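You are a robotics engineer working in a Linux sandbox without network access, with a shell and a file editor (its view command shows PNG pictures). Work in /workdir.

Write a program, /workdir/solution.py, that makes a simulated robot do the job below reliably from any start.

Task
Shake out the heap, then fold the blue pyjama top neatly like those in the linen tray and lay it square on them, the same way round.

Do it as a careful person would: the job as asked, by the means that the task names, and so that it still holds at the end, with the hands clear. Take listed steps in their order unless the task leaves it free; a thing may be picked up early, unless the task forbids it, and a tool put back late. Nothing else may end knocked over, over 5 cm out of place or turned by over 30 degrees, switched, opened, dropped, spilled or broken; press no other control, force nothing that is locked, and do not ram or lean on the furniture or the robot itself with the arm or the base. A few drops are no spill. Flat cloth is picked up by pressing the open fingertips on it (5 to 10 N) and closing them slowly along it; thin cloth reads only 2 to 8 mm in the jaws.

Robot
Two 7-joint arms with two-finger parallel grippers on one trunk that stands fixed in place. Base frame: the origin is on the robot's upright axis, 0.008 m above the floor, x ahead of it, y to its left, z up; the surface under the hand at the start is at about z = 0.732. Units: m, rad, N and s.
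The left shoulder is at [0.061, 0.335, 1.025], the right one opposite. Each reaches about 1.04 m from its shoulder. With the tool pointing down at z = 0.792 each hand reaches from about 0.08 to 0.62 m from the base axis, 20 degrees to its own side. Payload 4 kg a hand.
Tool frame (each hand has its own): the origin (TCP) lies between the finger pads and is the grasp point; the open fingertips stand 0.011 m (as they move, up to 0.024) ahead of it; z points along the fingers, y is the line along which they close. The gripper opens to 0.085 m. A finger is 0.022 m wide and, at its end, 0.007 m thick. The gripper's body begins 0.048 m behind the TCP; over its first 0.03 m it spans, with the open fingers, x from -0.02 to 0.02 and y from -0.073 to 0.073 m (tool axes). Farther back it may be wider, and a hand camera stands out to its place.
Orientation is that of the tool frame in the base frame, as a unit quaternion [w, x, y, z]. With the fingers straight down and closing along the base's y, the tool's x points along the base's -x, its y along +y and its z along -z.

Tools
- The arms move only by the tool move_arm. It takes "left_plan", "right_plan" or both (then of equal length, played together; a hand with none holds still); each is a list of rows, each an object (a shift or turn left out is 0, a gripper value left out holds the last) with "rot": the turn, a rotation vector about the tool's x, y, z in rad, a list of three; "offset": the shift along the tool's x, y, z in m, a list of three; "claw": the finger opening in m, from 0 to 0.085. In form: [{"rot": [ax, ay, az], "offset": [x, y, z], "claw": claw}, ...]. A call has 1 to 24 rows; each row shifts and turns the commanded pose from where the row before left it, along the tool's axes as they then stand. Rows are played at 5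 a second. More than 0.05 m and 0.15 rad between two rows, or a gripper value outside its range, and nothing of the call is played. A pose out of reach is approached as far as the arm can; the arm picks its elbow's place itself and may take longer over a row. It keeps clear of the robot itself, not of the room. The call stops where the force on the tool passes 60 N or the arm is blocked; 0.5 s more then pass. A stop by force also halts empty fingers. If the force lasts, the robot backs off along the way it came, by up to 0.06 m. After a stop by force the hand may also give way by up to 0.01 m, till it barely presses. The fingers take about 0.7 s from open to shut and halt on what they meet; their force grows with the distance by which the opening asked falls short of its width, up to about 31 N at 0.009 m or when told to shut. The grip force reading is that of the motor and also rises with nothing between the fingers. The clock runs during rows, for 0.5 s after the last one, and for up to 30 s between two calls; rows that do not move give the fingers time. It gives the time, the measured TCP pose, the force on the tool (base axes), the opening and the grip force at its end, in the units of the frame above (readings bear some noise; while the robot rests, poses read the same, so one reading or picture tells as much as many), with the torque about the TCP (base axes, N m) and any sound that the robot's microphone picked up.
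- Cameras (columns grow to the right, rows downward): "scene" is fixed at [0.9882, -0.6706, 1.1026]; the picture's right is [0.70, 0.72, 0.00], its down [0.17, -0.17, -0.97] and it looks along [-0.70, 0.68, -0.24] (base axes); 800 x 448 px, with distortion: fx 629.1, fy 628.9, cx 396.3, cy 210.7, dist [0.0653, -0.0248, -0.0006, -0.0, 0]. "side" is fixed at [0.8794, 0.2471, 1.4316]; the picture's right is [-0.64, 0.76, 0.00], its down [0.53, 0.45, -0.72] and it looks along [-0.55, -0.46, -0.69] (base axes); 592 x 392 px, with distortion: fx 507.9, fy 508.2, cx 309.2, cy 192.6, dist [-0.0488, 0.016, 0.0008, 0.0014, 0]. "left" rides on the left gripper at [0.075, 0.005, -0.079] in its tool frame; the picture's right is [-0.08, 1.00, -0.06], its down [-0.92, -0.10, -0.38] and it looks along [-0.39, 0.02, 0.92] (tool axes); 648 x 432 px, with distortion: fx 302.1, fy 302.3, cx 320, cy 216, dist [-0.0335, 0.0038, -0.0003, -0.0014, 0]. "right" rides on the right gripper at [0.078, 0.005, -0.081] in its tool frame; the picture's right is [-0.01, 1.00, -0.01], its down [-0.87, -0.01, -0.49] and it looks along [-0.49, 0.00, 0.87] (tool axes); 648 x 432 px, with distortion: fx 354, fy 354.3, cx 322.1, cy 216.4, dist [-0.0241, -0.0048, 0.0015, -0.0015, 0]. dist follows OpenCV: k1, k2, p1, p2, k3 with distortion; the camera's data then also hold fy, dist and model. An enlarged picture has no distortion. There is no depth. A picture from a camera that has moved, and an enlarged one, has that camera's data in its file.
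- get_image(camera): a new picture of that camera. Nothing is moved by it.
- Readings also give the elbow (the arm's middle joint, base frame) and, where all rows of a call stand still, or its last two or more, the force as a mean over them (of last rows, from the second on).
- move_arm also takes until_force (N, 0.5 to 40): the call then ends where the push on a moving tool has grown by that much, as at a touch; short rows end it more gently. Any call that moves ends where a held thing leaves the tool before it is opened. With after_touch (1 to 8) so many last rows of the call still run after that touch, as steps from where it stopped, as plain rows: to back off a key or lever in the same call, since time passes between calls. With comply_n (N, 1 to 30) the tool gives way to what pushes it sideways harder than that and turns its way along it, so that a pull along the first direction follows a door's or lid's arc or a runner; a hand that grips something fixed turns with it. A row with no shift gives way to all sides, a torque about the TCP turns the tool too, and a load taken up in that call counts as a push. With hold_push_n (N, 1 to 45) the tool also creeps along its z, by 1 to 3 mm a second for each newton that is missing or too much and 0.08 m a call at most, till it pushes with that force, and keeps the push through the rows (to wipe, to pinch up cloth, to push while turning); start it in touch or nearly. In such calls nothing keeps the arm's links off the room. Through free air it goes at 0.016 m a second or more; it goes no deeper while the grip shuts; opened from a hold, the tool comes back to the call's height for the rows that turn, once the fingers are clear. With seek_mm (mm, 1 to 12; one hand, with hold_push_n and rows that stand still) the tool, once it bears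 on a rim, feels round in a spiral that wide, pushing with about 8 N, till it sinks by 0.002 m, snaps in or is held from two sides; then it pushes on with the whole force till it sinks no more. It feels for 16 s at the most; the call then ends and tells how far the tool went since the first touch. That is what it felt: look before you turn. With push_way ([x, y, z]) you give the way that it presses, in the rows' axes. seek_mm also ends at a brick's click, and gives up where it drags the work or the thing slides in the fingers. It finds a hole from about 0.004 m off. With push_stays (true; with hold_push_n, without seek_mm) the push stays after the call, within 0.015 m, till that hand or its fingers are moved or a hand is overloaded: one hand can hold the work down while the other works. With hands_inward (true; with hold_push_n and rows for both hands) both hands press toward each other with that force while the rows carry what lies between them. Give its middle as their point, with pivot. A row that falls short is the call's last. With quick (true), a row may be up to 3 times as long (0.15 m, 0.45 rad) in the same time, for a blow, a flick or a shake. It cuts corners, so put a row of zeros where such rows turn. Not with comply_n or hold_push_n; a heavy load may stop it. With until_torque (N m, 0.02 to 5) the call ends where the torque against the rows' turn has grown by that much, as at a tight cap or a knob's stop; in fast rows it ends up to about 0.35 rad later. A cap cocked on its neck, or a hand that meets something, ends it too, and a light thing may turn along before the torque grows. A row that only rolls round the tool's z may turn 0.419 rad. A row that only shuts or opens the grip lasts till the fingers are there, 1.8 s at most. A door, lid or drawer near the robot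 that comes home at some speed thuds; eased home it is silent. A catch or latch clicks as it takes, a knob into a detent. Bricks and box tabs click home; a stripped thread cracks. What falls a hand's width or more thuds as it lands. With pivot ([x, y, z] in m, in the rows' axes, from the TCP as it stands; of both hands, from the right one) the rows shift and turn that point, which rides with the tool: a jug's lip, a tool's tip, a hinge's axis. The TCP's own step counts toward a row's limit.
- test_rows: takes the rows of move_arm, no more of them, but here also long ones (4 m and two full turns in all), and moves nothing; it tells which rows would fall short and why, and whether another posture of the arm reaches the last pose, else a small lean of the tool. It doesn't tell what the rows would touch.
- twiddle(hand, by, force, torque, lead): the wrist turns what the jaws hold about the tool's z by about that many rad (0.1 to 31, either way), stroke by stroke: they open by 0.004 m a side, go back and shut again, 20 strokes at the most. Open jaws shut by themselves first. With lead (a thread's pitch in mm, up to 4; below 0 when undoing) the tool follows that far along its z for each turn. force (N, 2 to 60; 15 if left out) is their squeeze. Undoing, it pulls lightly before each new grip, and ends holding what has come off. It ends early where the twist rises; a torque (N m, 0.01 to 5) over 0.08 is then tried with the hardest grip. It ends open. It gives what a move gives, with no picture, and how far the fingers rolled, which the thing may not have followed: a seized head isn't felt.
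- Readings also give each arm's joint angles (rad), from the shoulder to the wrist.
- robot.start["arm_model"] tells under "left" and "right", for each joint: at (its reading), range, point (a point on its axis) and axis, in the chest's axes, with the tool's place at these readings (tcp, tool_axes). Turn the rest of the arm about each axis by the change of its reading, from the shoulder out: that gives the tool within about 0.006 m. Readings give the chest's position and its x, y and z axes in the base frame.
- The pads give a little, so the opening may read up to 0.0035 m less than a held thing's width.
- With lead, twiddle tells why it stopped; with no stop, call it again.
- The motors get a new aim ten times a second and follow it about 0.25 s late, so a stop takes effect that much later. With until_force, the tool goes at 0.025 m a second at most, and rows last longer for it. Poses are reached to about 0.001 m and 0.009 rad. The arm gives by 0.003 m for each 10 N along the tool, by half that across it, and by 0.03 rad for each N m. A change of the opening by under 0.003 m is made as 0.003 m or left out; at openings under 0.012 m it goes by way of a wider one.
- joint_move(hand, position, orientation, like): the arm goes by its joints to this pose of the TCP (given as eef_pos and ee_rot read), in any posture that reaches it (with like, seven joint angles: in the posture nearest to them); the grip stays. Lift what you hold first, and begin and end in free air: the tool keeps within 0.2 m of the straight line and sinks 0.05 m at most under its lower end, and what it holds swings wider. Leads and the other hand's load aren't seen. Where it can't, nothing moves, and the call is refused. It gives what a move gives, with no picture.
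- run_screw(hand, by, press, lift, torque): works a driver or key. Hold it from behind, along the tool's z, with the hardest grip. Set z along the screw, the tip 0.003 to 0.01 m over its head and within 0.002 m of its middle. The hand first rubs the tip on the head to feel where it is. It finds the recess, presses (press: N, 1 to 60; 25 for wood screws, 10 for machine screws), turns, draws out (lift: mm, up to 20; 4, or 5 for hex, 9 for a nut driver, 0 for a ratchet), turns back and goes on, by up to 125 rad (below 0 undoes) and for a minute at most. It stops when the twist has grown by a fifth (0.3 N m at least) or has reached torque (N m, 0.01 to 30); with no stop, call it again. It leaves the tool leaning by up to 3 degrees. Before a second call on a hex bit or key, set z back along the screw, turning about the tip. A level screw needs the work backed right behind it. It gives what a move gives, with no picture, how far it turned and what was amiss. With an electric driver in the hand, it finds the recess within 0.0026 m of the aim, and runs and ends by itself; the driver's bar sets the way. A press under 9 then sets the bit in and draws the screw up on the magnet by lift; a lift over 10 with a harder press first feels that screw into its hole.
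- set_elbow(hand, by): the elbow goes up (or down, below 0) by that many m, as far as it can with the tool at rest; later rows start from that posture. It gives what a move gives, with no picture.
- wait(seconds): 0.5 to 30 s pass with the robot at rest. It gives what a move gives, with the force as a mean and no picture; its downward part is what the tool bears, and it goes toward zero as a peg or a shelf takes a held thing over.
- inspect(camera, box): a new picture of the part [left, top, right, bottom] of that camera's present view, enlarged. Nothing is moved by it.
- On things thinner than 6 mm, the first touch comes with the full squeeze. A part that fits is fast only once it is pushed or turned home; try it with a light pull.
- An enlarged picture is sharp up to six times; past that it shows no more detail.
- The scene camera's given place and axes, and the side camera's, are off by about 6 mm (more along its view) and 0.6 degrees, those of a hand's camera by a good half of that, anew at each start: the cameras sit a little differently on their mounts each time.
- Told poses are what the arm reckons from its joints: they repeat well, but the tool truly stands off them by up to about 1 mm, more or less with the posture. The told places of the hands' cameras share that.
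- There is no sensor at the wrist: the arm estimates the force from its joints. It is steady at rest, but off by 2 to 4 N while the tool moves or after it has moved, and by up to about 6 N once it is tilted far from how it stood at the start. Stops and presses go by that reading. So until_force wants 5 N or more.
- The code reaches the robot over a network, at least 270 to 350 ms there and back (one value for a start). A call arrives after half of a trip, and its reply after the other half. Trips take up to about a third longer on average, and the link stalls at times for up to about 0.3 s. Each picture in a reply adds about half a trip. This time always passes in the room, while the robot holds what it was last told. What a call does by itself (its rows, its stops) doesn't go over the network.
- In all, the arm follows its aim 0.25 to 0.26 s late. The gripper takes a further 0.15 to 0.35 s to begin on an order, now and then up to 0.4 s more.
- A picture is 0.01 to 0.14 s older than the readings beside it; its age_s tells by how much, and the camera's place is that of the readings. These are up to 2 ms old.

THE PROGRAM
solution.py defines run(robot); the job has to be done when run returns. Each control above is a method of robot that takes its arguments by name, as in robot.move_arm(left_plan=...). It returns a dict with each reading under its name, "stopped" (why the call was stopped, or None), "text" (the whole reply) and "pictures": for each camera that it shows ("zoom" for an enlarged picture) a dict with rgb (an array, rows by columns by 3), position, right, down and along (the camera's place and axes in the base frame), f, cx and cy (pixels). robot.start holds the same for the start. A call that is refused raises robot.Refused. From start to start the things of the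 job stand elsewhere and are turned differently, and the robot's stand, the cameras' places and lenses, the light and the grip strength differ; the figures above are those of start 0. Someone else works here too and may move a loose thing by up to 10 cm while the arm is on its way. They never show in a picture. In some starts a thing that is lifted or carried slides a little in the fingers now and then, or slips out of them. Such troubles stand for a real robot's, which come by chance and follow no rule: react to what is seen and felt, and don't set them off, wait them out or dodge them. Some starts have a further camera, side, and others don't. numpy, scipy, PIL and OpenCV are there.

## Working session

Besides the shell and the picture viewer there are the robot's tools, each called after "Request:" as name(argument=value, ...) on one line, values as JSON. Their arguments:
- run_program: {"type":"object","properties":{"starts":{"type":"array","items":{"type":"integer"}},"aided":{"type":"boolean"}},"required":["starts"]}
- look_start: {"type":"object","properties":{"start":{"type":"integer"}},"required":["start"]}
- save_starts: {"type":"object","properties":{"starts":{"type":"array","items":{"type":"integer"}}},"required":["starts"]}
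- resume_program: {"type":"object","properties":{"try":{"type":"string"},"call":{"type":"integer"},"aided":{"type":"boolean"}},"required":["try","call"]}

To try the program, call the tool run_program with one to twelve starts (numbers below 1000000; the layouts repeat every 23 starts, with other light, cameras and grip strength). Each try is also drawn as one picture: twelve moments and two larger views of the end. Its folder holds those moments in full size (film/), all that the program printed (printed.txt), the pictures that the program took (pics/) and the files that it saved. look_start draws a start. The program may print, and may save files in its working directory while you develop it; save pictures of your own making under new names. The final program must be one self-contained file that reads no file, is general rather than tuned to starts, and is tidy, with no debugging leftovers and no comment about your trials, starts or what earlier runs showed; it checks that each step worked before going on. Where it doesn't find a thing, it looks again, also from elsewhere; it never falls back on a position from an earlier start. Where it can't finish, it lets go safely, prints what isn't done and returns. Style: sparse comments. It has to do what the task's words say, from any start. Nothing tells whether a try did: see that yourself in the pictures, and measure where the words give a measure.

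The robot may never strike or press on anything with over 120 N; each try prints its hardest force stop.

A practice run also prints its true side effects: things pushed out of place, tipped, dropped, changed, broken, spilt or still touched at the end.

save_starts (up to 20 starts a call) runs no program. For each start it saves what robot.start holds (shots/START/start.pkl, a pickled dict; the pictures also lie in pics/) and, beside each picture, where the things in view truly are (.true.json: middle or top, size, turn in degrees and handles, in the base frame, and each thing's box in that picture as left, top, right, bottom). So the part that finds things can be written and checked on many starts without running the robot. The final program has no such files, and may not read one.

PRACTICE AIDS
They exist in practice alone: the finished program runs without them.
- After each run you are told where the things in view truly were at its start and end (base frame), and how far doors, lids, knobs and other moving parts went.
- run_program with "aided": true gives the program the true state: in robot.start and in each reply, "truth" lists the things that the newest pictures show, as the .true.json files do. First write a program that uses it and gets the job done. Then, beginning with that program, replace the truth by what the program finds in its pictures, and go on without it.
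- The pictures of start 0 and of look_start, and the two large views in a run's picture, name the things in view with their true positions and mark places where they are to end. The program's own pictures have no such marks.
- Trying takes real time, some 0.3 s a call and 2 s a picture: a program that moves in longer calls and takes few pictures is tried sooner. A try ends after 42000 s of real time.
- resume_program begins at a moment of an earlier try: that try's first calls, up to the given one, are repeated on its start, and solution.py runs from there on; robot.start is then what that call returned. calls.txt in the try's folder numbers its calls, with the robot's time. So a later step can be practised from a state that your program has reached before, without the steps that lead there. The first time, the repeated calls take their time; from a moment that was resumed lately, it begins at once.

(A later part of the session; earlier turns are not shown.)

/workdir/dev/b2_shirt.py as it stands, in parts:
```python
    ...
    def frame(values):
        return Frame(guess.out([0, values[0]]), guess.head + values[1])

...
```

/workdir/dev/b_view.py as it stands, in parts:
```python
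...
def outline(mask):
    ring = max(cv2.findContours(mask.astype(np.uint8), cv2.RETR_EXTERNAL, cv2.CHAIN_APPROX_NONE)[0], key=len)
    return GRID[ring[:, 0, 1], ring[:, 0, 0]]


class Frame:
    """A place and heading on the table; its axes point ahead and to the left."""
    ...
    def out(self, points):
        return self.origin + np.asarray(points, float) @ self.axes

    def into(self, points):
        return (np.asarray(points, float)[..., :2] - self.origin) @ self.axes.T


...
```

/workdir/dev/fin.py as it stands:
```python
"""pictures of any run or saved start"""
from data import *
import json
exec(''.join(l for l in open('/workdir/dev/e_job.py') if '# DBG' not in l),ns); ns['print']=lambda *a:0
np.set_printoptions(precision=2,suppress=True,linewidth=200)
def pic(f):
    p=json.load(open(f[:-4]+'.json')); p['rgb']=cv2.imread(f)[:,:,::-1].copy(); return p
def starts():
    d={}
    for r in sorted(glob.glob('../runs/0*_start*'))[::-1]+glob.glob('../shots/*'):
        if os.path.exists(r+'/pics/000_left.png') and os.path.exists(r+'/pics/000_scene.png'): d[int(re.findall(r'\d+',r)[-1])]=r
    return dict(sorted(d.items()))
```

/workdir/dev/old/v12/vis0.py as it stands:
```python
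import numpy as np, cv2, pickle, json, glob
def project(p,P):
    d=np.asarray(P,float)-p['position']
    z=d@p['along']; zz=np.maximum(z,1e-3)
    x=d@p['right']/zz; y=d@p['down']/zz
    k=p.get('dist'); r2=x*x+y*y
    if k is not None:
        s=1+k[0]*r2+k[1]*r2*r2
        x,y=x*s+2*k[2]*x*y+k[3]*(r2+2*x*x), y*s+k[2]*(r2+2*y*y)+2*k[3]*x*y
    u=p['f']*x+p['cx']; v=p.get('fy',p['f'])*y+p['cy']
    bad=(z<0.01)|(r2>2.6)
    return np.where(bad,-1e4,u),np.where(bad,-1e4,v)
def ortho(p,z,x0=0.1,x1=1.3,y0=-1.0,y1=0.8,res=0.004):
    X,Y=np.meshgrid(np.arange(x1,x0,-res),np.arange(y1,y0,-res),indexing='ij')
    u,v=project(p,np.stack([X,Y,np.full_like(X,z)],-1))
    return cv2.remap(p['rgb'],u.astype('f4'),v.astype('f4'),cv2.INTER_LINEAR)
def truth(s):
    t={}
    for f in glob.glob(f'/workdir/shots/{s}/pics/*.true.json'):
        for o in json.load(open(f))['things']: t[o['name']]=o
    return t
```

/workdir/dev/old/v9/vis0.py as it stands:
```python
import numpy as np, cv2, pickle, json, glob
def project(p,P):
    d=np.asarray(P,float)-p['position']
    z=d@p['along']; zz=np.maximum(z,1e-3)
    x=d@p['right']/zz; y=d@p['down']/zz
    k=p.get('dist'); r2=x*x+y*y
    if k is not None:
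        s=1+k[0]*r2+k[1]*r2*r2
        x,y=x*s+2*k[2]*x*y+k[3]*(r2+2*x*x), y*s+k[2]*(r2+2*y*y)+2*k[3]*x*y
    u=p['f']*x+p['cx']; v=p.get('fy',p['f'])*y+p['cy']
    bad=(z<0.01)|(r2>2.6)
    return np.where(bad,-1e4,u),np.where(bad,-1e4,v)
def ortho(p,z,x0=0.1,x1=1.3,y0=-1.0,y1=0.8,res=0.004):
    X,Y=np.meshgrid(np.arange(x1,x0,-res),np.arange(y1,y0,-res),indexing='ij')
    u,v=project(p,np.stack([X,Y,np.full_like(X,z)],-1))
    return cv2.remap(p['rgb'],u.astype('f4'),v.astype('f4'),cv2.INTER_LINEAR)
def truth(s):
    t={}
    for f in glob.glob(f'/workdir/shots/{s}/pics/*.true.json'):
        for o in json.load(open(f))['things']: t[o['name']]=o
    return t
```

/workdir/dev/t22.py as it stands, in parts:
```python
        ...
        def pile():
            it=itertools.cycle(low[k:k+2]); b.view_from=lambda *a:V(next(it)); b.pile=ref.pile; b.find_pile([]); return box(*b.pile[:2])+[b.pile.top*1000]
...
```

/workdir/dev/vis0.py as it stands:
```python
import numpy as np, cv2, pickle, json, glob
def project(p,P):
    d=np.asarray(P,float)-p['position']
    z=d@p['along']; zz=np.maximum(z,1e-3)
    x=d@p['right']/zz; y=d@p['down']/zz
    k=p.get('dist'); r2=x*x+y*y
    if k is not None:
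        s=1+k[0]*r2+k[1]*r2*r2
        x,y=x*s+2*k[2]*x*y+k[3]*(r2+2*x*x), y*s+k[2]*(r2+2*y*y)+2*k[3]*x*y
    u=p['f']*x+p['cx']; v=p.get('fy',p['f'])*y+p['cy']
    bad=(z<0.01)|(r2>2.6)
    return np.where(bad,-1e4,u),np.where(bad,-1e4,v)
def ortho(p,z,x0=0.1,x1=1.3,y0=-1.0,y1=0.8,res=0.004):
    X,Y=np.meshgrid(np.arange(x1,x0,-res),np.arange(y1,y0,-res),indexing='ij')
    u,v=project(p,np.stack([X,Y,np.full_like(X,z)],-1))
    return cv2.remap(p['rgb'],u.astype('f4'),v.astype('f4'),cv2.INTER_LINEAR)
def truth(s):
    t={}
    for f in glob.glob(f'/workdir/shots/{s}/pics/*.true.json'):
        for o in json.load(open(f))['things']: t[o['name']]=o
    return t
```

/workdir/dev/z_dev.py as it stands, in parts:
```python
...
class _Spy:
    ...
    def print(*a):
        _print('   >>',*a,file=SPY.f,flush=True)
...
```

```bash
cd /workdir; sed -n 860,1280p solution.py
```

```text
        shoulder, fingers, camera = self.arms[hand].points[1], rots[..., 2], rots[..., 0]
        wrist = tip - (WRIST + TIP) * fingers
        span = np.linalg.norm(wrist - shoulder, axis=1)[:, None]
        along = (wrist - shoulder) / span
        upward = (UP - along * along[:, 2:]) / np.sqrt(1 - along[:, 2:] ** 2)
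        level = np.clip((UPPER_ARM ** 2 + span ** 2 - FOREARM ** 2) / (2 * UPPER_ARM * span), -1, 1)
        elbow = shoulder + UPPER_ARM * (level * along + np.sqrt(1 - level ** 2) * upward)
        spines = spine(elbow, wrist, tip - TIP * fingers, fingers, camera).swapaxes(0, 1)
        forearm, hinge = (wrist - elbow) / FOREARM, np.cross(upward, along)
        straight, bent, skewed = ((fingers * axis).sum(axis=1) for axis in (forearm, np.cross(hinge, forearm), hinge))
        wall = (self.clearance(spines) - GIRTH).min(axis=1)
        excess = [(span[:, 0] - 0.7) / 0.012, (0.3 - span[:, 0]) / 0.02, (-0.15 - straight) / 0.1,
                  (0.6 * np.abs(skewed) - bent) / 0.4, (0.06 - wall) / 0.03, (0.14 - self.clearance(elbow)) / 0.02,
                  (tip[2] + 0.06 - spines[:, -1, 2]) / 0.01]
        cost = (np.maximum(excess, 0) ** 2).sum(axis=0) + sum(((fingers - wish) ** 2).sum(axis=1) for wish in wishes)
        order = np.argsort(cost)[:130]
        return cost[order], rots[order], spines[order]

    def poses(self, choices, apart=0.06):
        """The easiest poses, clear of each other, for {hand: (tip, orientations, wishes)}."""
        costs, rots, spines = zip(*(self.leans(hand, *choice) for hand, choice in choices.items()))
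        best = [0]
        if len(choices) == 2:
            gaps = spatial.distance.cdist(*(points.reshape(-1, 3) for points in spines))
            gaps = gaps.reshape(spines[0].shape[:2] + spines[1].shape[:2]) - np.add.outer(GIRTH, GIRTH)[:, None]
            total = np.add.outer(*costs) + (np.maximum(apart - gaps.min(axis=(1, 3)), 0) / 0.025) ** 2
            best = np.unravel_index(total.argmin(), total.shape)
        return {hand: pose_of(choices[hand][0], rot[i]) for hand, rot, i in zip(choices, rots, best)}

    def route(self, stops, tilt=None, step=0.048):
        """Legs through stops, each {hand: Hold}; the hands lean as they must, or toward a tilt if one is given."""
        legs = [self.now()]
        for holds in stops:
            choices = {}
            for hand, (tip, rot) in holds.items():
                radial, fingers = self.radial(hand, tip), rot[:, 2]
                rots = aims(np.r_[heading(fingers), radial + SWINGS], np.r_[np.degrees(np.arccos(min(-fingers[2], 1))), TILTS],
                            radial + np.clip(wrap(yaw_of(rot) - radial), -150, 150))
                choices[hand] = tip, rots, [fingers] * 3 if tilt is None else [aim(radial, tilt)[:, 2], legs[-1][hand].rot[:, 2]]
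            legs.append({**self.poses(choices), "step": step})
        return legs[1:]

    def carry(self, *legs, **options):
        """Play legs with cloth in the hands that they name."""
        done = self.go(*legs, **options)
        if any(self.width(hand) < HELD for hand in HANDS if hand in legs[0]):
            raise Stuck("the top slipped from the fingers")
        if not done and not options:
            raise Stuck("the arms were stopped")

    def approach(self, poses, gap):
        legs = {hand: self.rest(hand) for hand in HANDS}
        legs.update({hand: To(pose.pos + 0.02 * UP - 0.06 * pose.rot[:, 2], pose.rot, gap) for hand, pose in poses.items()})
        near = {hand: To(pose.pos + 0.015 * UP) for hand, pose in poses.items()}
        return {**legs, "step": 0.14}, {**near, "step": 0.025}, {**poses, "step": 0.008}

    def plan_pinch(self, places, orders=None, yaws=None, height=0.014):
        """The easiest way to bring level jaws to one or two places, with the cameras toward yaws if these are given."""
        options = []
        for order in orders or itertools.permutations(HANDS, len(places)):
            choices = {}
            for hand, place in sorted(zip(order, places)):
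                radial = self.radial(hand, place)
                heads = [yaws[hand]] if yaws else radial + np.array(sorted(range(-90, 91, 15), key=abs))
                heads, tilts = np.array(list(itertools.product(heads, range(-23 if yaws else 2, 70, 5)))).T
                choices[hand] = at(place, self.z + height), aims(heads, tilts, heads), [aim(radial, 8)[:, 2]]
            options.append(choices)
        for apart in (0.06, 0.09, 0.12):
            plans = []
            for poses in (self.poses(choices, apart) for choices in options):
                reach = sum(dist(pose.pos, self.arms[hand].points[1]) ** 2 for hand, pose in poses.items())
                strain = self.strain(*self.approach(poses, 0))
                if strain < 1:
                    plans.append((max(strain, 0.5) + 2 * reach, poses))
            if plans:
                return min(plans, key=lambda plan: plan[0])[1]
        raise Stuck(f"the way to the top is barred by {self.tightest}")

    def knead(self, hands, openings, force, drift=(0, 0)):
        """Move the fingers while their tips press down."""
        legs = [{hand: To(self.pos(hand) + (i + 1) / len(openings) * at(drift, 0), None, claw) for hand in hands}
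                for i, claw in enumerate(openings)]
        down = unit(sum(-self.rot(hand)[2] for hand in hands))
        self.go({**{hand: To() for hand in hands}, "rows": 4}, *legs, hold_push_n=force, push_way=down.tolist())

    def pinch(self, poses, gap=0.04, drift=(0, 0)):
        """Press the open fingertips on the cloth and close them along it."""
        if not self.go(*self.approach(poses, gap)):
            raise Stuck("the hands were stopped on their way to the top")
        self.knead(poses, np.linspace(gap, 0, round(gap / 0.015) + 1)[1:], 8, drift)
        if any(self.width(hand) < HELD for hand in poses):
            raise Stuck("the fingers caught no cloth")

    def let_go(self, hands):
        self.go({hand: To(claw=0.035) for hand in hands},
                {**{hand: To(self.pos(hand) - 0.04 * self.rot(hand)[:, 2] + 0.03 * UP) for hand in hands}, "step": 0.025})

    def stroke_off(self, bar, opening, length, rise, roll=0):
        """Open the hands and back away, so that the inner fingers lay the crease down; the nearer hand may roll aside."""
        back, nearer = at(-length * way(bar.head), rise), min(HANDS, key=lambda hand: self.pos(hand)[0])
        stroke, lift = {"step": 0.015}, {}
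        for hand in HANDS:
            tip, rot = self.hold(hand)
            twist = turn(at(way(bar.head - 90), 0) * np.radians(roll if hand == nearer else 0))
            stroke[hand] = pose_of(tip + back, twist @ rot)
            lift[hand] = pose_of(tip + back + 0.06 * UP, twist @ twist @ rot)
        self.go({hand: To(claw=opening) for hand in HANDS}, stroke, lift)

    def shake(self, leg):
        """Legs that shake what hangs from the hands at the end of a leg."""
        swings = [at(-0.07 * self.lane.axes[0], -0.05), np.zeros(3)] * 2
        return [{**{hand: To(leg[hand].pos + swing) for hand in HANDS if hand in leg}, "step": 0.14}
                for swing in swings for _ in range(2)]

    def bar(self):
        """The line between the fingertips, facing so that the left hand is on its left."""
        left, right = (self.hold(hand).tip for hand in HANDS)
        return Bar(*((left + right) / 2 - self.z * UP), wrap(heading(left - right) - 90), dist(left, right))

    def sweep(self, bars, tilt=None, step=0.048):
        """Legs that take both hands from the first bar through the others; roll points the fingers ahead, splay inward."""
        stops = []
        for a, b in zip(bars, bars[1:]):
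            count = int(max(dist(a[:3], b[:3]) / 0.14, abs(a.head - b.head) / 31)) + 1
            for x, y, height, head, span, roll, splay in np.linspace(a, b, count + 1)[1:]:
                ahead, line = at(way(head), 0), at(way(head + 90), 0)
                twist = turn(-line * np.radians(roll)) @ turn(UP * np.radians(head - bars[0].head))
                stops.append({hand: Hold([x, y, self.z + height] + side * span / 2 * line,
                                         turn(-side * ahead * np.radians(splay)) @ twist @ self.rot(hand))
                              for hand, side in SIDE.items()})
        return self.route(stops, tilt, step)


def along(bar, path, stretch=0.0, splay=0):
    """Bars ahead of a bar, each from its distance, height and roll."""
    return [Bar(*(bar[:2] + ahead * way(bar.head)), height, bar.head, bar.span + stretch, roll, splay)
            for ahead, height, roll in path]


class Spreader(Hands):
    """From a heap to a top that lies flat, front up, with its collar away from the robot."""

    held = ()
    spreads = 0

    def over(self, ahead, aside, height, turned, span):
        return Bar(*self.lane.out([ahead, aside]), height, self.lane.head + turned, span)

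    def trail(self, place, height=0.014):
        """Lift the top with one hand, shake it and draw it out across the table."""
        poses = self.plan_pinch([place], height=height)
        self.pinch(poses, 0.05)
        hand, = poses
        tip, rot = self.hold(hand)
        start, end = self.lane.out([[0.36, -0.13 * SIDE[hand] - 0.02], [0.1, 0.2 * SIDE[hand] - 0.02]])
        stops = [{hand: Hold(at(start + part * (end - start), self.z + level), rot)}
                 for part, level in ((0, 0.58), (0.1, 0.36), (0.4, 0.22), (0.7, 0.08), (1, 0.02))]
        lift = self.route([{hand: Hold(tip + 0.3 * UP, rot)}, stops[0]], 15, 0.08)
        self.carry(*lift, *self.shake(lift[-1]))
        self.carry(*self.route(stops[1:], 10))
        self.held, self.spreads = [end], 0
        self.let_go([hand])

    def hang(self, span=None):
        """Lift what both hands hold, spread it to a span or till it is taut, and shake it; gives the span."""
        bar = self.bar()
        high = self.over(0.25, -0.04, 0.5, 0, span or bar.span + 0.015)
        self.carry(*self.sweep([bar, bar._replace(height=0.13), high], 25, 0.08))
        self.raise_elbow()
        if span is None and high.span < 0.45:
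            apart = at(self.lane.axes[1], 0) * (0.47 - high.span) / 2
            self.carry({**{hand: To(self.pos(hand) + SIDE[hand] * apart) for hand in HANDS}, "step": 0.0025}, until_force=5)
            high = high._replace(span=self.bar().span - 0.012)
        slack = self.sweep([self.bar(), high._replace(span=high.span - 0.015)], 25)
        self.carry(*slack, *self.shake(slack[-1]))
        return high.span

    def lay(self, path, turned, span):
        self.carry(*self.sweep([self.bar(), *(self.over(*place, turned, span) for place in path)], 10))
        self.held = [self.hold(hand).tip[:2] for hand in HANDS]
        self.let_go(HANDS)

    def spread(self, places):
        self.pinch(self.plan_pinch(places), 0.05)
        self.spreads += 1
        span = self.hang()
        aside = min(0, 0.19 - span / 2)
        self.lay([(0.46, aside, 0.45), (0.44, aside, 0.3), (0.2, aside, 0.07), (0.07, aside, 0.02)], 0, span)

    def print_is_ahead(self, span):
        """Show the top, hanging by its hem, to the scene camera: is its front on the side away from the robot?"""
        toward = self.lane.into(self.robot.start["pictures"]["scene"]["position"]) - [0.26, 0]
        turned = np.clip(wrap(heading(toward) + 45, 180) - 45, -90, 0)
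        bar = self.over(0.26, -0.03, 0.43, turned, span)
        self.carry(*self.sweep([self.bar(), bar], 20, 0.07))
        view = View(self.picture("scene"))
        across, up = np.meshgrid(np.linspace(-0.07, 0.07, 29), np.linspace(-0.06, 0.06, 25) + HEM[0] - PRINT)
        points = at(bar, self.z + bar.height) + across[..., None] * at(way(bar.head + 90), 0) + up[..., None] * UP
        tints = cv2.remap(view.tint.sum(axis=2), view.pixels(points).astype(np.float32), None, cv2.INTER_LINEAR)
        return ((tints < -0.15).mean() > 0.06) == (toward @ way(turned) > 0)

    def spread_by_hem(self, places, front_up):
        """Lay the top front up: along the lane if it hangs that way round, or else across it."""
        self.pinch(self.plan_pinch(places, [HANDS] if front_up else None), 0.036)
        span = self.hang(2 * HEM[1] - 0.032)
        if front_up or self.print_is_ahead(span):
            self.lay([(0.47, -0.015, 0.44), (0.45, -0.015, 0.33), (0.15, -0.01, 0.08), (0.042, -0.01, 0.035)], 0, span)
        else:
            self.lay([(0.25, 0.205, 0.43), (0.25, 0.2, 0.33), (0.25, -0.08, 0.08), (0.25, -0.18, 0.035)], -90, span)

    def spread_by_shoulders(self, mask, frame):
        """Let the hem and sides fall open, and lay the top as it lay."""
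        points = GRID[depth_in(mask) > 0.016]
        shoulders = frame.out((SHOULDER - [PRINT, 0]) * [[1, 1], [1, -1]])
        places = points[spatial.distance.cdist(shoulders, points).argmin(axis=1)]
        self.pinch(self.plan_pinch(places, [HANDS]), 0.04)
        span = self.hang(dist(*places) - 0.005)
        self.lay([(0.0, 0, 0.42), (0.015, 0, 0.31), (0.285, 0, 0.09), (0.385, 0, 0.045)], 0, span)

    def is_free(self, place):
        """Whether a place is on the bare table, clear of its edge, the wall, the parked tub and the tray."""
        off_tray = (np.abs(self.pile.frame.into(place)) > self.pile.size / 2 + 0.08).any()
        return off_tray and 0.005 < self.corner.into(place)[0] < 0.5 and self.clearance(at(place, self.z)) > 0.055

    def open_up(self, mask, misses):
        """One step from however the top lies toward lying open; another one after each miss."""
        def fresh(place):
            return min([dist(place, other) for other in self.held], default=1)

        def promise(corner):
            return fresh(corner[0]) - 0.5 * corner[1]

        found = sorted((corner for corner in corners(mask) if self.is_free(corner[0])), key=promise, reverse=True)
        if not found or misses % 4 == 3:
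            place = GRID.reshape(-1, 2)[depth_in(mask).argmax()]
            return self.trail(place, 0.035 if self.is_free(place) else self.pile.top - self.z + 0.024)
        hem = square_end(mask, [place for place, _ in found if fresh(place) > 0.04])
        if hem and misses < 2:
            return self.spread_by_hem(hem_places(mask, hem), False)
        pairs = [(a, b) for a, b in itertools.combinations(found, 2) if dist(a[0], b[0]) > 0.28 and fresh(a[0]) > 0.1]
        if self.held and pairs and misses < 2 and self.spreads < 2:
            a, b = max(pairs, key=lambda pair: dist(pair[0][0], pair[1][0]) + 0.4 * sum(map(promise, pair)))
            return self.spread([a[0], b[0]])
        return self.trail(found[misses // 2 % len(found)][0])

    def flatten(self):
        """Gives the sight of the flat top and its frame."""
        misses, leeway = 0, 0.0
        for _ in range(16):
            sight = self.look()
            frame = front_frame(sight)
            turned = abs(wrap(frame.head - self.lane.head)) if frame else 180
            by_hem = frame and self.held and frame.into(self.held[0])[0] < 0
            smoothed = leeway > (0.007 if by_hem else 0)
            if smoothed and turned < 15 and rumple(sight, frame) < leeway and self.is_free(frame.out([0.12, 0.08])):
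                return sight, frame
            try:
                hem = hem_places(sight.mask, frame) if frame else ()
                if turned > 115 or misses > 1:
                    self.open_up(sight.mask, misses)
                elif turned < 45 and (by_hem or not all(map(self.is_free, hem))):
                    self.spread_by_shoulders(sight.mask, frame)
                    leeway += 0.003
                else:
                    self.spread_by_hem(hem, True)
                misses = 0
            except Stuck as error:
                print("Trying again:", error)
                misses += 1
                self.put_down()
        raise Stuck("the top could not be spread out flat")

    def put_down(self):
        """Lower whatever the hands still hold onto the table and let go."""
        hands = [hand for hand in HANDS if HELD < self.width(hand) < 0.018 and self.hold(hand).tip[2] > self.z + 0.09]
        with contextlib.suppress(Stuck):
            if len(hands) == 1:
                hand, = hands
                self.withdraw({OTHER[hand]: self.rest(OTHER[hand])})
                self.go(*self.route([{hand: Hold(at(self.lane.out([0.25, aside * SIDE[hand]]), self.z + height), self.rot(hand))}
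                                     for aside, height in ((-0.1, 0.5), (0.15, 0.03))], 10))
                self.held = [self.hold(hand).tip[:2]]
            elif hands:
                self.go(*self.sweep([self.bar(), self.bar()._replace(height=0.09)], 10))
        with contextlib.suppress(Stuck):
            self.let_go(HANDS)


class Job(Spreader):
    def take_crease(self, mask, crease, yaws, inward, gap, thickness, drift=0):
        """Pinch all layers at both ends of a crease, a frame that faces the part which is to stay on top."""
        points = crease.into(GRID[mask])
        line = points[np.abs(points[:, 0]) < 0.005, 1]
        places = crease.out([[0, line.max() - inward], [0, line.min() + inward]])
        self.straighten(HANDS)
        self.pinch(self.plan_pinch(places, [HANDS], dict(zip(HANDS, yaws)), 0.008), gap, drift * gap / 2 * crease.axes[0])
        thin = [hand for hand in HANDS if self.width(hand) < thickness]
        if thin:
            self.knead(thin, gap * np.array([0.5, 1, 0.75, 0.5, 0.25, 0]), 10)
        return self.bar()

    def tuck(self, mask, frame, side):
        """Lift a side of the top along the axis of a frame and lay it down with the sleeve beneath."""
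        depth = 0.0225
        bar = self.take_crease(mask, Frame(frame.origin, frame.head - 90 * side), [frame.head] * 2, 0.028, 2 * depth, 0.003, 1)
        radius = self.pile.size[1] - 0.01 - depth
        up = [(radius * (1 - cos), 1.08 * radius * sin, 0) for cos, sin in map(way, (25, 50, 80))]
        down = [(0.068, 0.118, 10), (0.075 - depth, 0.07 - depth, 25), (0.02, 0.022, 25), (0, 0.017, 12)]
        legs = self.sweep([bar, *along(bar, up + down, 0.01)], step=0.027)
        self.carry(*legs[:3])
        self.carry(*legs[3:])
        self.stroke_off(bar, 0.02, depth + 0.03, 0.007, -10)
        return self.look()

    def tuck_sides(self, sight, frame, leeway):
        """Fold both sides under; if an edge does not come out straight and in its place, shake the top open again."""
        width, taper = self.pile.size[1] - 0.01, 1
        crease = Frame(frame.out([0, width / 2 - 0.006]), frame.head - taper)
        for side in (1, -1):
            sight = self.tuck(sight.mask, crease, side)
            if sight.mark is None:
                raise Stuck("a side fell over the front")
            ahead, aside = edge_of(sight.mask, crease, side).T
            slope, level = stats.theilslopes(aside, ahead)[:2]
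            edge = Frame(crease.out([0, level]), crease.head + heading([1, slope]))
            bulge, offset = np.abs(aside - level - slope * ahead).max(), edge.into(sight.mark)[1] + side * width / 2
            flaws = [bulge, 0.75 * offset, 0.12 * slope]
            if np.abs(flaws).max() > leeway:
                self.spread_by_shoulders(sight.mask, Frame(sight.mark, frame.head))
                self.spread_by_hem(hem_places(self.look().mask, self.lane), True)
                raise Stuck("a side was not folded straight")
            crease = Frame(edge.out([0, 0.004 - width]), edge.head + 2 * taper)
        self.held = ()

    def stack(self):
        """Lift the strip by its middle, so that it folds in half, and lay it on the pile."""
        self.find_pile([])
        pile, depth = self.pile, 0.0275
        length = pile.size[0] + 0.007
        top = (self.feel("right", pile.frame.out([-0.04, 0]), pile.top) or pile.top) - self.z
        self.pile = pile._replace(top=self.z + top)
        mask = self.close_look(self.lane.out([0.28, 0]), self.z + 0.012).mask
        frame, size = tight_box(outline(mask), self.lane.head)
        if np.abs(size / [2, 1] - pile.size).max() > 0.035:
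            raise Stuck("the top does not lie as it was folded")
        ahead, aside = frame.into(GRID[mask]).T
        crease = Frame(frame.out([ahead[np.abs(aside) < 0.015].max() - length, 0]), frame.head)
        bar = self.take_crease(mask, crease, frame.head + np.array([90, -90]), 0.03, 2 * depth, 0.0055)
        end = Bar(*pile.frame.out([depth - 0.011 - pile.size[0] / 2, 0]), 0, wrap(pile.frame.head), bar.span)
        drop = length + 0.005 - depth
        # Hanging slack between splayed hands, the sides stay tucked in.
        slack = -0.006, 25
        up = along(bar, [(0, drop / 2 + 0.02, 0), (0, drop + 0.03, 0), (0, top + drop + 0.04, 15)], *slack)
        down = along(end, [(drop + 0.005, top + drop + 0.04, 35), (drop, top + drop, 40), (0.56 * drop, top + 0.6 * drop, 30)], *slack)
        taut = along(end, [(0.025, top + 0.042, 20), (0, top + 0.027, 20)], 0.014)
        legs = self.sweep([bar, *up, *down, *taut], step=0.026)
        self.carry(*legs[:3])
        self.carry(*legs[3:])
        self.stroke_off(end, 0.032, depth + 0.035, 0.012)

    def pat(self):
        """Press the folded top flat with light touches."""
        self.retire()
        for place in self.pile.frame.out(list(itertools.product((0.045, 0, -0.045), (-0.045, 0.045)))):
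            high, above, low = ({"right": To(at(place, self.pile.top + height), aim(self.pile.frame.head, 0), 0.035), "step": step}
                                for height, step in ((0.1, 0.14), (0.075, 0.14), (0.015, 0.005)))
            self.go(high, above)
            self.go(low, until_force=7)
            self.go(above)

    def untidiness(self):
        """How far the top on the pile is from neat, as a share of what is allowed."""
        sight = self.close_look(self.pile.frame.origin, self.pile.top + 0.012)
        if sight.mark is None:
            return np.inf
        frame, size, ring = self.pile.frame, self.pile.size + 0.014, outline(sight.mask)
        sides = [side * edge_of(sight.mask, frame, side)[:, 1] for side in (1, -1)]
        sides.append(edge_of(sight.mask, Frame(frame.origin, frame.head + 90), 1)[:, 1])
        low, high = frame.into(ring).min(axis=0), frame.into(ring).max(axis=0)
        centre = (low[1] + high[1]) / 2
        mark = frame.into(sight.mark) - [high[0] + PRINT - COLLAR[0], centre]
        collar = collar_middle(sight.mask, frame) - centre
        flaws = np.r_[np.r_[high - size / 2, -low - size / 2, high - low - size, mark] / 0.025, collar / 0.02,
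                      [(edge.max() - np.median(edge)) / 0.015 for edge in sides]]
        return np.abs(flaws).max()

    def work(self):
        self.find_pile(self.survey().values())
        limit = 0.85
        for attempt in range(ATTEMPTS):
            try:
                self.return_tray()
                if not self.tub:
                    self.park_tub()
                self.find_lane()
                self.tuck_sides(*self.flatten(), 0.014 + 0.001 * attempt)
                self.find_pile([])
                tray = self.push_tray(self.lane.out([self.lane.into(self.pile.frame.origin)[0], -0.32]))
                self.stack()
                self.pat()
                if self.untidiness() < limit and dist(self.find_tray()[0].origin, tray.origin) < 0.012:
                    return
                print("Trying again: the top does not lie neatly on the pile")
                limit += 0.03
            except FAILURES as error:
                print("Trying again:", error)
                self.put_down()
        raise Stuck("the top does not lie neatly folded on the pile")

    def retire(self):
        self.withdraw({hand: self.rest(hand) for hand in HANDS})


def run(robot):
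    job = Job(robot)
    for step in (job.work, job.return_tray, job.return_tub, job.retire):
        try:
            step()
        except FAILURES as error:
            print("Not done:", error)
```

```bash
cd /workdir/dev; cat end.py; sed -n 1,60p t30.py; for s in 207 215 221 223 229; do echo $s; ls ../runs/048_start$s/pics/*.png | xargs -n1 basename | sed 's/.png//' | tr '\n' ' '; echo; done
```

```text
"""end state of unaided runs: packet against the top of the pile (placed by the tray in the same picture)"""
from t30 import *
np.set_printoptions(precision=0)
ims=[]
for run in sys.argv[1:]:
    b,V,t,fs,asked=setup(run); name=run.split('start')[-1]; g=t['folded green pyjama top']; o=t['linen tray']
    if not b.pile: print(name,'-'); continue
    v=V([f for f in fs if hand(f)=='right'][-1]); b.view_from=lambda *a:v; tray,ts=b.find_tray()
    home=Frame(o['centre'],o['yaw']+90); fr=Frame(tray.out(home.into(g['centre'])),tray.head+g['yaw']-o['yaw']); W,L=g['size'][:2]
    a=np.arange(.16,-.16,-.001); U,Wd=np.meshgrid(a,a,indexing='ij'); P=fr.out(np.stack([U,Wd],-1))
    px=v.pixels(np.dstack([P,np.full(U.shape,g['foot_top_z'][1]+.012)])).astype(np.float32)
    im=cv2.remap(v.rgb[:,:,::-1].copy(),px,None,cv2.INTER_CUBIC)
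    m=cv2.remap(v.blue().astype(np.float32),px,None,cv2.INTER_LINEAR)>.5
    if m.sum()<15000: print(name,'not on the pile'); continue
    m=ndimage.binary_fill_holes(largest(morph(morph(m,cv2.MORPH_OPEN,2),cv2.MORPH_CLOSE,8)))
    pts=np.c_[U[m],Wd[m]]; box,size=tight_box(pts,0); q=box.into(pts)
    def prof(i,sg): 
        e=[(sg*q[abs(q[:,1-i]-u)<.002,i]).max() for u in np.linspace(-.42,.42,40)*size[1-i]]; return max(e)-np.median(e)
    e=np.array([pts[:,0].max()-L/2,-pts[:,0].min()-L/2,pts[:,1].max()-W/2,-pts[:,1].min()-W/2])*1000
    s=b.silhouette([v],g['foot_top_z'][1]+.012)
    print('%-5s'%name,'size',(size-[L,W])*1000,'turn %.0f'%box.head,'fill %.2f'%(m.sum()*1e-6/size.prod()),'edges',e,'out',np.array([prof(1,1),prof(1,-1),prof(0,-1)])*1000,
          'collar %.0f'%((collar_middle(s.mask,fr)-box.origin[1])*1000),'tray moved %.0f mm %.0f deg'%(dist(tray.origin,home.origin)*1000,tray.head-home.head),ts*1000)
    cv2.rectangle(im,(int(160-W*500),int(160-L*500)),(int(160+W*500),int(160+L*500)),(0,0,255),1); cv2.putText(im,name,(3,14),0,.5,(0,0,255),1); ims.append(im)
sheet(ims,min(6,len(ims)))
"""setup perception replayed on the pictures of runs"""
from fin import *
import vis0
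TR={}
for s in map(int,os.listdir('../shots')): TR.setdefault(s%23,{}).update(vis0.truth(s))
def files(run): return sorted(glob.glob(run+'/pics/*_left.png')+glob.glob(run+'/pics/*_right.png'),key=lambda f:int(os.path.basename(f).split('_')[0]))[4:]
hand=lambda f:f.split('_')[-1][:-4]
height=lambda f:json.load(open(f[:-4]+'.json'))['position'][2]
def setup(run,gain=1):
    s=int(run.split('start')[-1]); t=TR[s%23]; fs=files(run)
    b=ns['Job'].__new__(ns['Job']); b.z=.738; b.tints={}; b.pile=None; b.tub=None
    def V(f):
        p=pic(f); p['rgb']=np.clip(p['rgb']*float(gain),0,255).astype(np.uint8); b.picture=lambda c:p; return b.view(hand(f))
    n=4 if height(fs[3])>1.33 else 3; views={hand(f):V(f) for f in fs[:n]}; fs=fs[n-3:]; g=t['folded green pyjama top']; b.z=g['foot_top_z'][1]-.0445; b.find_table(views)
    low=[f for f in fs[3:] if hand(f)=='right'][:2]; it=itertools.cycle(low); asked=[]
    def vf(h,place,*a): asked.append(place); return V(next(it))
    b.view_from=vf
    try: b.find_pile(views.values()); b.find_lane()
    except ns['Stuck']: pass
    return b,V,t,fs,asked
if __name__=='__main__':
  np.set_printoptions(precision=0); R=[]
  for run in sys.argv[2:]:
    b,V,t,fs,asked=setup(run,float(sys.argv[1])); g=t['folded green pyjama top']; name=run.split('runs/')[1]
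    miss=dist(np.array(asked[0])+[.085,.1],g['centre'][:2])*1000
    if not b.pile: print(name,'no pile; first guess off by',miss); continue
    p=b.pile; r=[miss,*(p.frame.origin-g['centre'][:2])*1000,p.frame.head-g['yaw']-90,*p.size*1000,(p.top-b.z)*1000,b.depth*1000]
    fl=[f for f in fs[3:] if hand(f)=='left' and abs(height(f)-b.z-.55)<.04 and int(os.path.basename(f)[:3])<28][-1:]
    for f in fl:
        q=b.tub_in(V(f)); o=t.get('wash tub')
        r+=[*((q[0].origin-o['centre'][:2])*1000 if o else (0,0)),*q[1]*1000] if q else [0]*4
    if len(r)==12: R.append((name,r))
  A=np.array([r for _,r in R]); m=np.median(A,0); print(len(A),m,A.std(0))
  for (n,r),a in zip(R,A):
      if (np.abs(a-m)>[40,8,8,4,7,7,12,60,15,15,15,15]).any(): print(n,a)
207
000_left 000_right 000_scene 000_side 001_left 002_right 007_left 008_right 014_left 015_right 019_right 022_right 024_left 026_left 036_left 039_left 043_left 044_right 054_left 055_right 068_left 069_right 081_left 082_right 090_scene 096_left 097_right 107_left 108_right 119_left 120_right 129_left 130_right 140_left 141_right 151_left 152_right 162_left 163_right 173_left 174_right 183_left 184_right 187_right 189_right 191_right 198_right 200_right 202_right 207_right 240_right 243_right 249_right 252_left 253_right 261_left 262_right 272_left 273_right 283_left 284_right 291_left 292_right 302_left 303_right 314_left 315_right 
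215
000_left 000_right 000_scene 000_side 001_left 002_right 007_left 008_right 014_left 015_right 018_right 020_right 023_left 025_left 035_left 038_left 042_left 043_right 053_left 054_right 067_left 068_right 079_left 080_right 088_scene 098_left 099_right 110_left 111_right 123_left 124_right 135_left 136_right 147_left 148_right 153_right 156_right 158_right 165_right 167_right 170_right 177_right 211_right 213_right 220_right 223_left 224_right 232_left 233_right 243_left 244_right 254_left 255_right 263_left 264_right 274_left 275_right 285_left 286_right 293_left 294_right 306_left 307_right 318_left 319_right 327_left 328_right 338_left 339_right 
221
000_left 000_right 000_scene 000_side 001_left 002_right 007_left 008_right 014_left 015_right 018_right 020_right 022_left 025_left 035_left 038_left 041_left 042_right 052_left 053_right 063_left 064_right 077_left 078_right 090_left 091_right 097_left 098_right 107_left 108_right 119_left 120_right 129_left 130_right 141_left 142_right 154_left 155_right 162_scene 168_left 169_right 178_left 179_right 187_left 188_right 197_left 198_right 201_right 203_right 206_right 212_right 214_right 216_right 222_right 255_right 257_right 264_right 267_left 268_right 276_left 277_right 284_left 286_right 295_left 296_right 
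223
000_left 000_right 000_scene 000_side 001_left 002_right 007_left 008_right 014_left 015_right 018_right 020_right 023_left 026_left 036_left 039_left 043_left 044_right 054_left 055_right 065_left 066_right 079_left 080_right 091_left 092_right 102_left 103_right 113_left 114_right 125_left 126_right 133_scene 138_left 139_right 151_left 152_right 162_left 163_right 171_left 172_right 181_left 182_right 184_right 186_right 189_right 196_right 198_right 200_right 205_right 239_right 241_right 248_right 251_left 252_right 260_left 261_right 271_left 272_right 282_left 283_right 290_left 291_right 
229
000_left 000_right 000_scene 000_side 001_left 002_right 007_left 008_right 014_left 015_right 018_right 020_right 023_left 025_left 035_left 038_left 042_left 043_right 053_left 054_right 064_left 065_right 079_left 080_right 093_left 094_right 104_left 105_right 118_left 119_right 131_left 132_right 140_left 141_right 152_left 153_right 163_left 165_right 172_scene 178_left 179_right 187_left 188_right 197_left 198_right 206_left 207_right 217_left 218_right 229_left 230_right 240_left 241_right 250_left 251_right 
```

View /workdir/view/a.jpg

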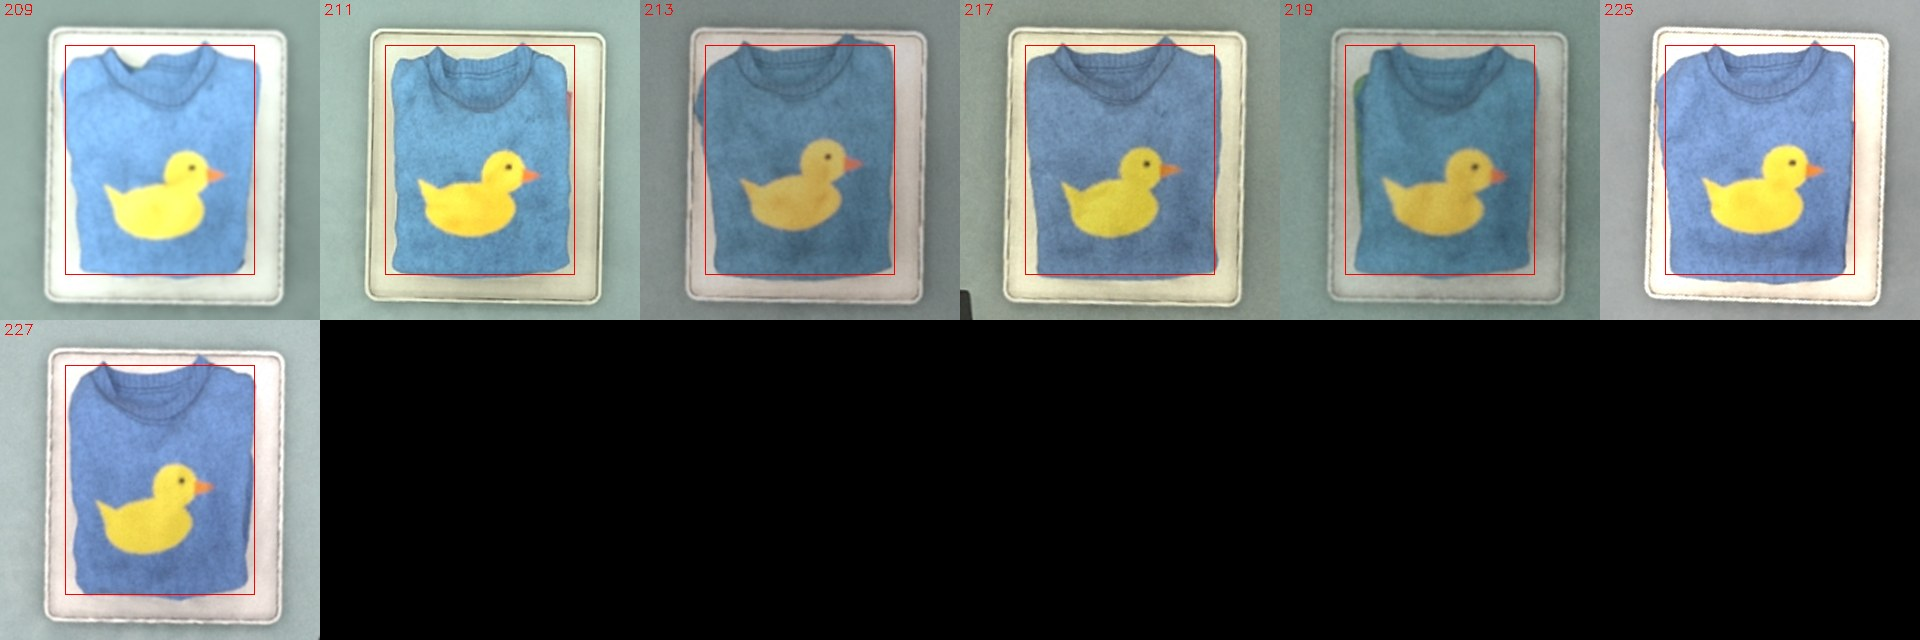

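```bash
cd /workdir/dev; cat > t40.py <<'E'
import cv2,numpy as np,glob,sys
def sheet(fs,cols,out,w=480):
    ims=[]
    for f in fs:
        im=cv2.resize(cv2.imread(f),(w,w*2//3),interpolation=cv2.INTER_AREA); cv2.putText(im,f.split('start')[-1].replace('/pics/',' ')[:-4],(3,14),0,.5,(0,0,255),1); ims.append(im)
    while len(ims)%cols: ims.append(ims[0]*0)
    cv2.imwrite(out,np.vstack([np.hstack(ims[i:i+cols]) for i in range(0,len(ims),cols)]))
if __name__=='__main__':
    P=lambda s,n:'../runs/048_start%d/pics/%s.png'%(s,n)
    sheet([P(207,'207_right'),P(215,'177_right'),P(221,'222_right'),P(223,'205_right'),P(207,'240_right'),P(215,'211_right'),P(221,'255_right'),P(223,'239_right')],4,'../view/b.jpg')
    sheet([f for f in sorted(glob.glob(P(229,'*_right'))) if int(f.split('/')[-1][:3])>40],6,'../view/c.jpg',320)
E
python3 t40.py
```

```text
(no output)
```

View /workdir/view/b.jpg

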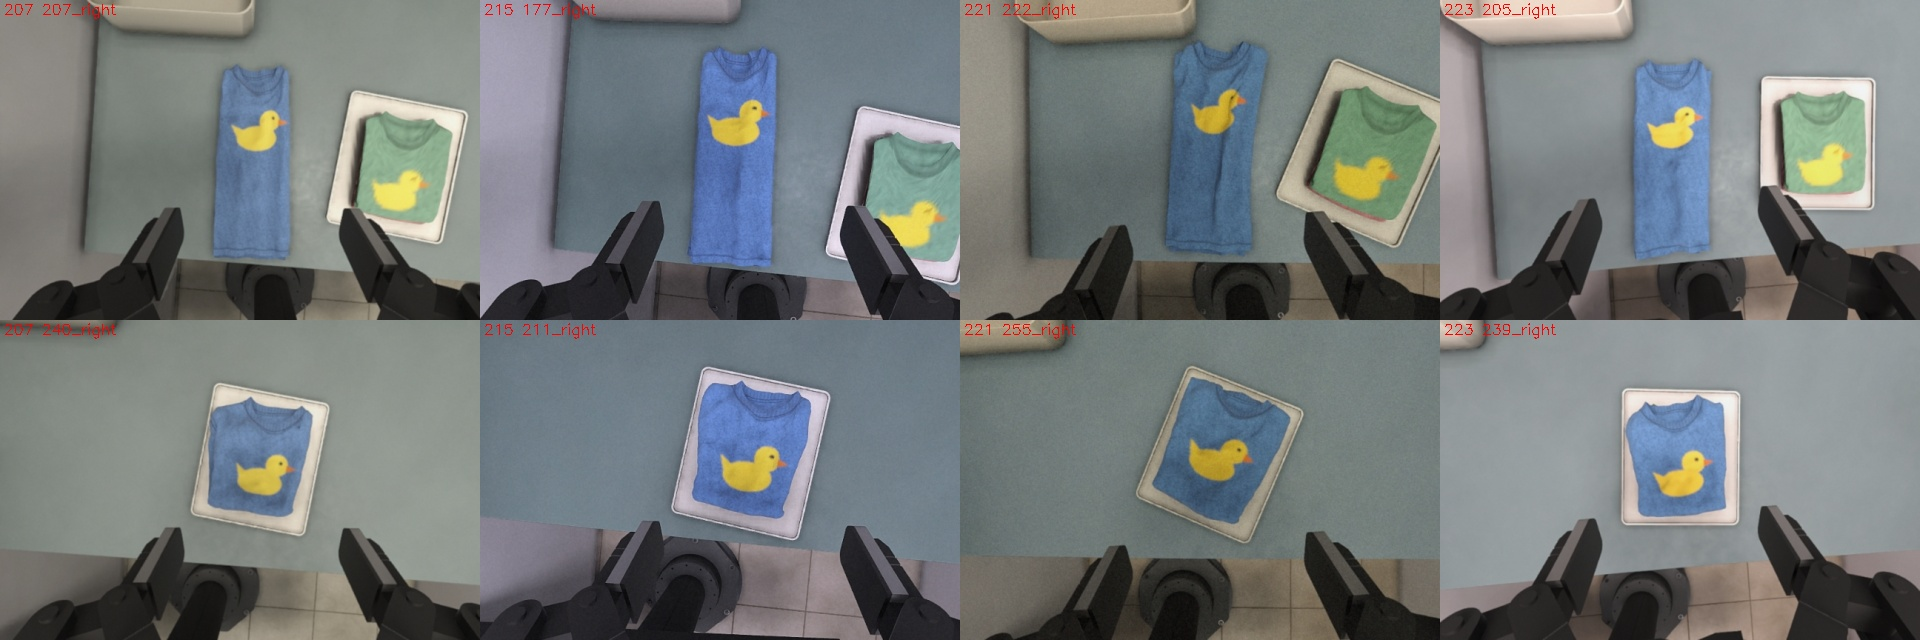

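View /workdir/view/c.jpg

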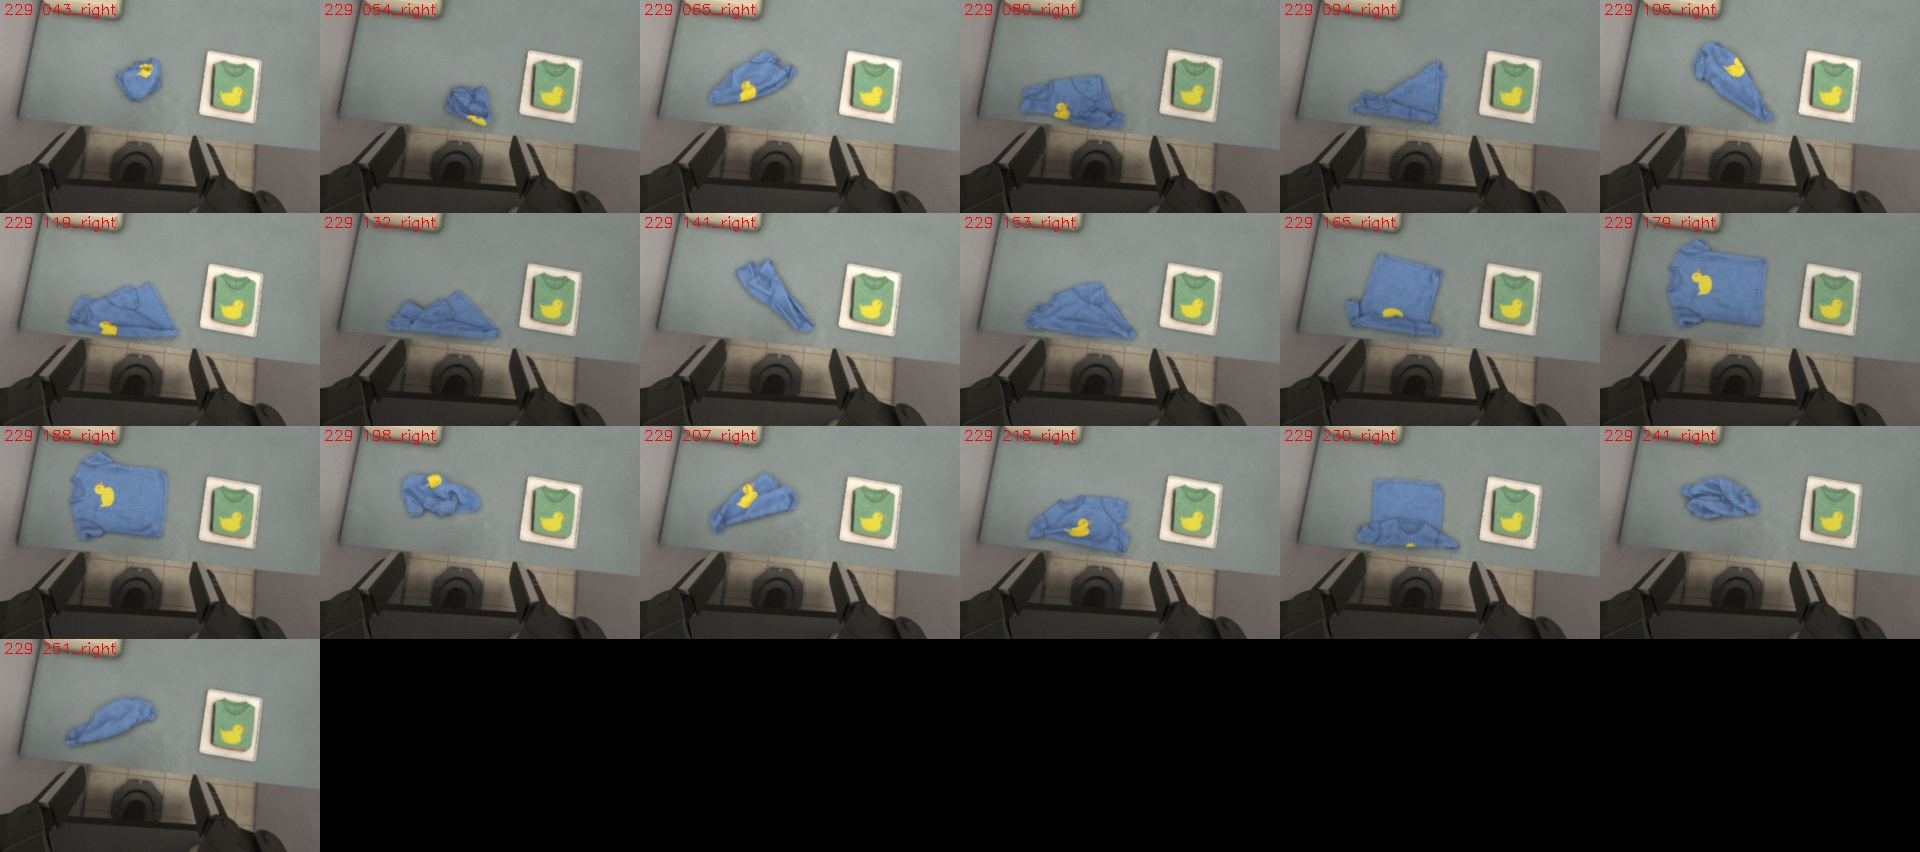

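```bash
cd /workdir/dev; sed -e "s#for run in sys.argv\[1:\]:#for arg in sys.argv[1:]:\n    run,num=arg.split(':')#" -e "s#v=V(\[f for f in fs if hand(f)=='right'\]\[-1\])#v=V(run+'/pics/'+num+'_right.png')#" end.py > end2.py
cat >> end2.py <<'E'
E
python3 - <<'E'
s=open('/workdir/dev/end2.py').read()
s=s.replace("    cv2.rectangle(im","""    pl=b.pile; b.pile=pl._replace(frame=Frame(tray.out(home.into(pl.frame.origin)),pl.frame.head+tray.head-home.head)); 
    ring=outline(s.mask); F=b.pile.frame; sz=pl.size+.014; lo,hi=F.into(ring).min(0),F.into(ring).max(0)
    sides=[sd*ns['edge_of'](s.mask,F,sd)[:,1] for sd in (1,-1)]
    print('      own: edges',np.r_[hi-sz/2,-lo-sz/2]*1000,'size',(hi-lo-sz)*1000,'out',np.array([e.max()-np.median(e) for e in sides])*1000,'mark',(F.into(s.mark)-[hi[0]+.05-.207,(lo[1]+hi[1])/2])*1000)
    cv2.rectangle(im""")
open('/workdir/dev/end2.py','w').write(s)
E
python3 end2.py ../runs/048_start207:240 ../runs/048_start215:211 ../runs/048_start221:255 ../runs/048_start223:239
```

```text
207   size [-7.  8.] turn 0 fill 0.91 edges [-2.  1.  9.  3.] out [9. 4. 3.] collar -25 tray moved 134 mm 0 deg [299. 260.]
      own: edges [-0.  3.  1.  8.] size [ 1. 12.] out [8. 4.] mark [  7. -24.]
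215   size [0. 8.] turn 2 fill 0.90 edges [3. 1. 5. 6.] out [6. 7. 3.] collar -19 tray moved 135 mm 0 deg [306. 266.]
      own: edges [ 7. -1.  1. 11.] size [ 7. 10.] out [8. 8.] mark [  2. -14.]
221   size [5. 7.] turn 0 fill 0.93 edges [ 2.  8. -4. 13.] out [3. 7. 6.] collar -2 tray moved 166 mm 0 deg [301. 261.]
      own: edges [ 8. -8.  3. 16.] size [11.  8.] out [3. 8.] mark [25. -3.]
223   size [2. 5.] turn 6 fill 0.91 edges [ 4. 10.  9.  1.] out [8. 6. 3.] collar 14 tray moved 134 mm 0 deg [303. 263.]
      own: edges [ 9. -0.  6.  8.] size [15.  8.] out [12.  2.] mark [ -5. -15.]
```

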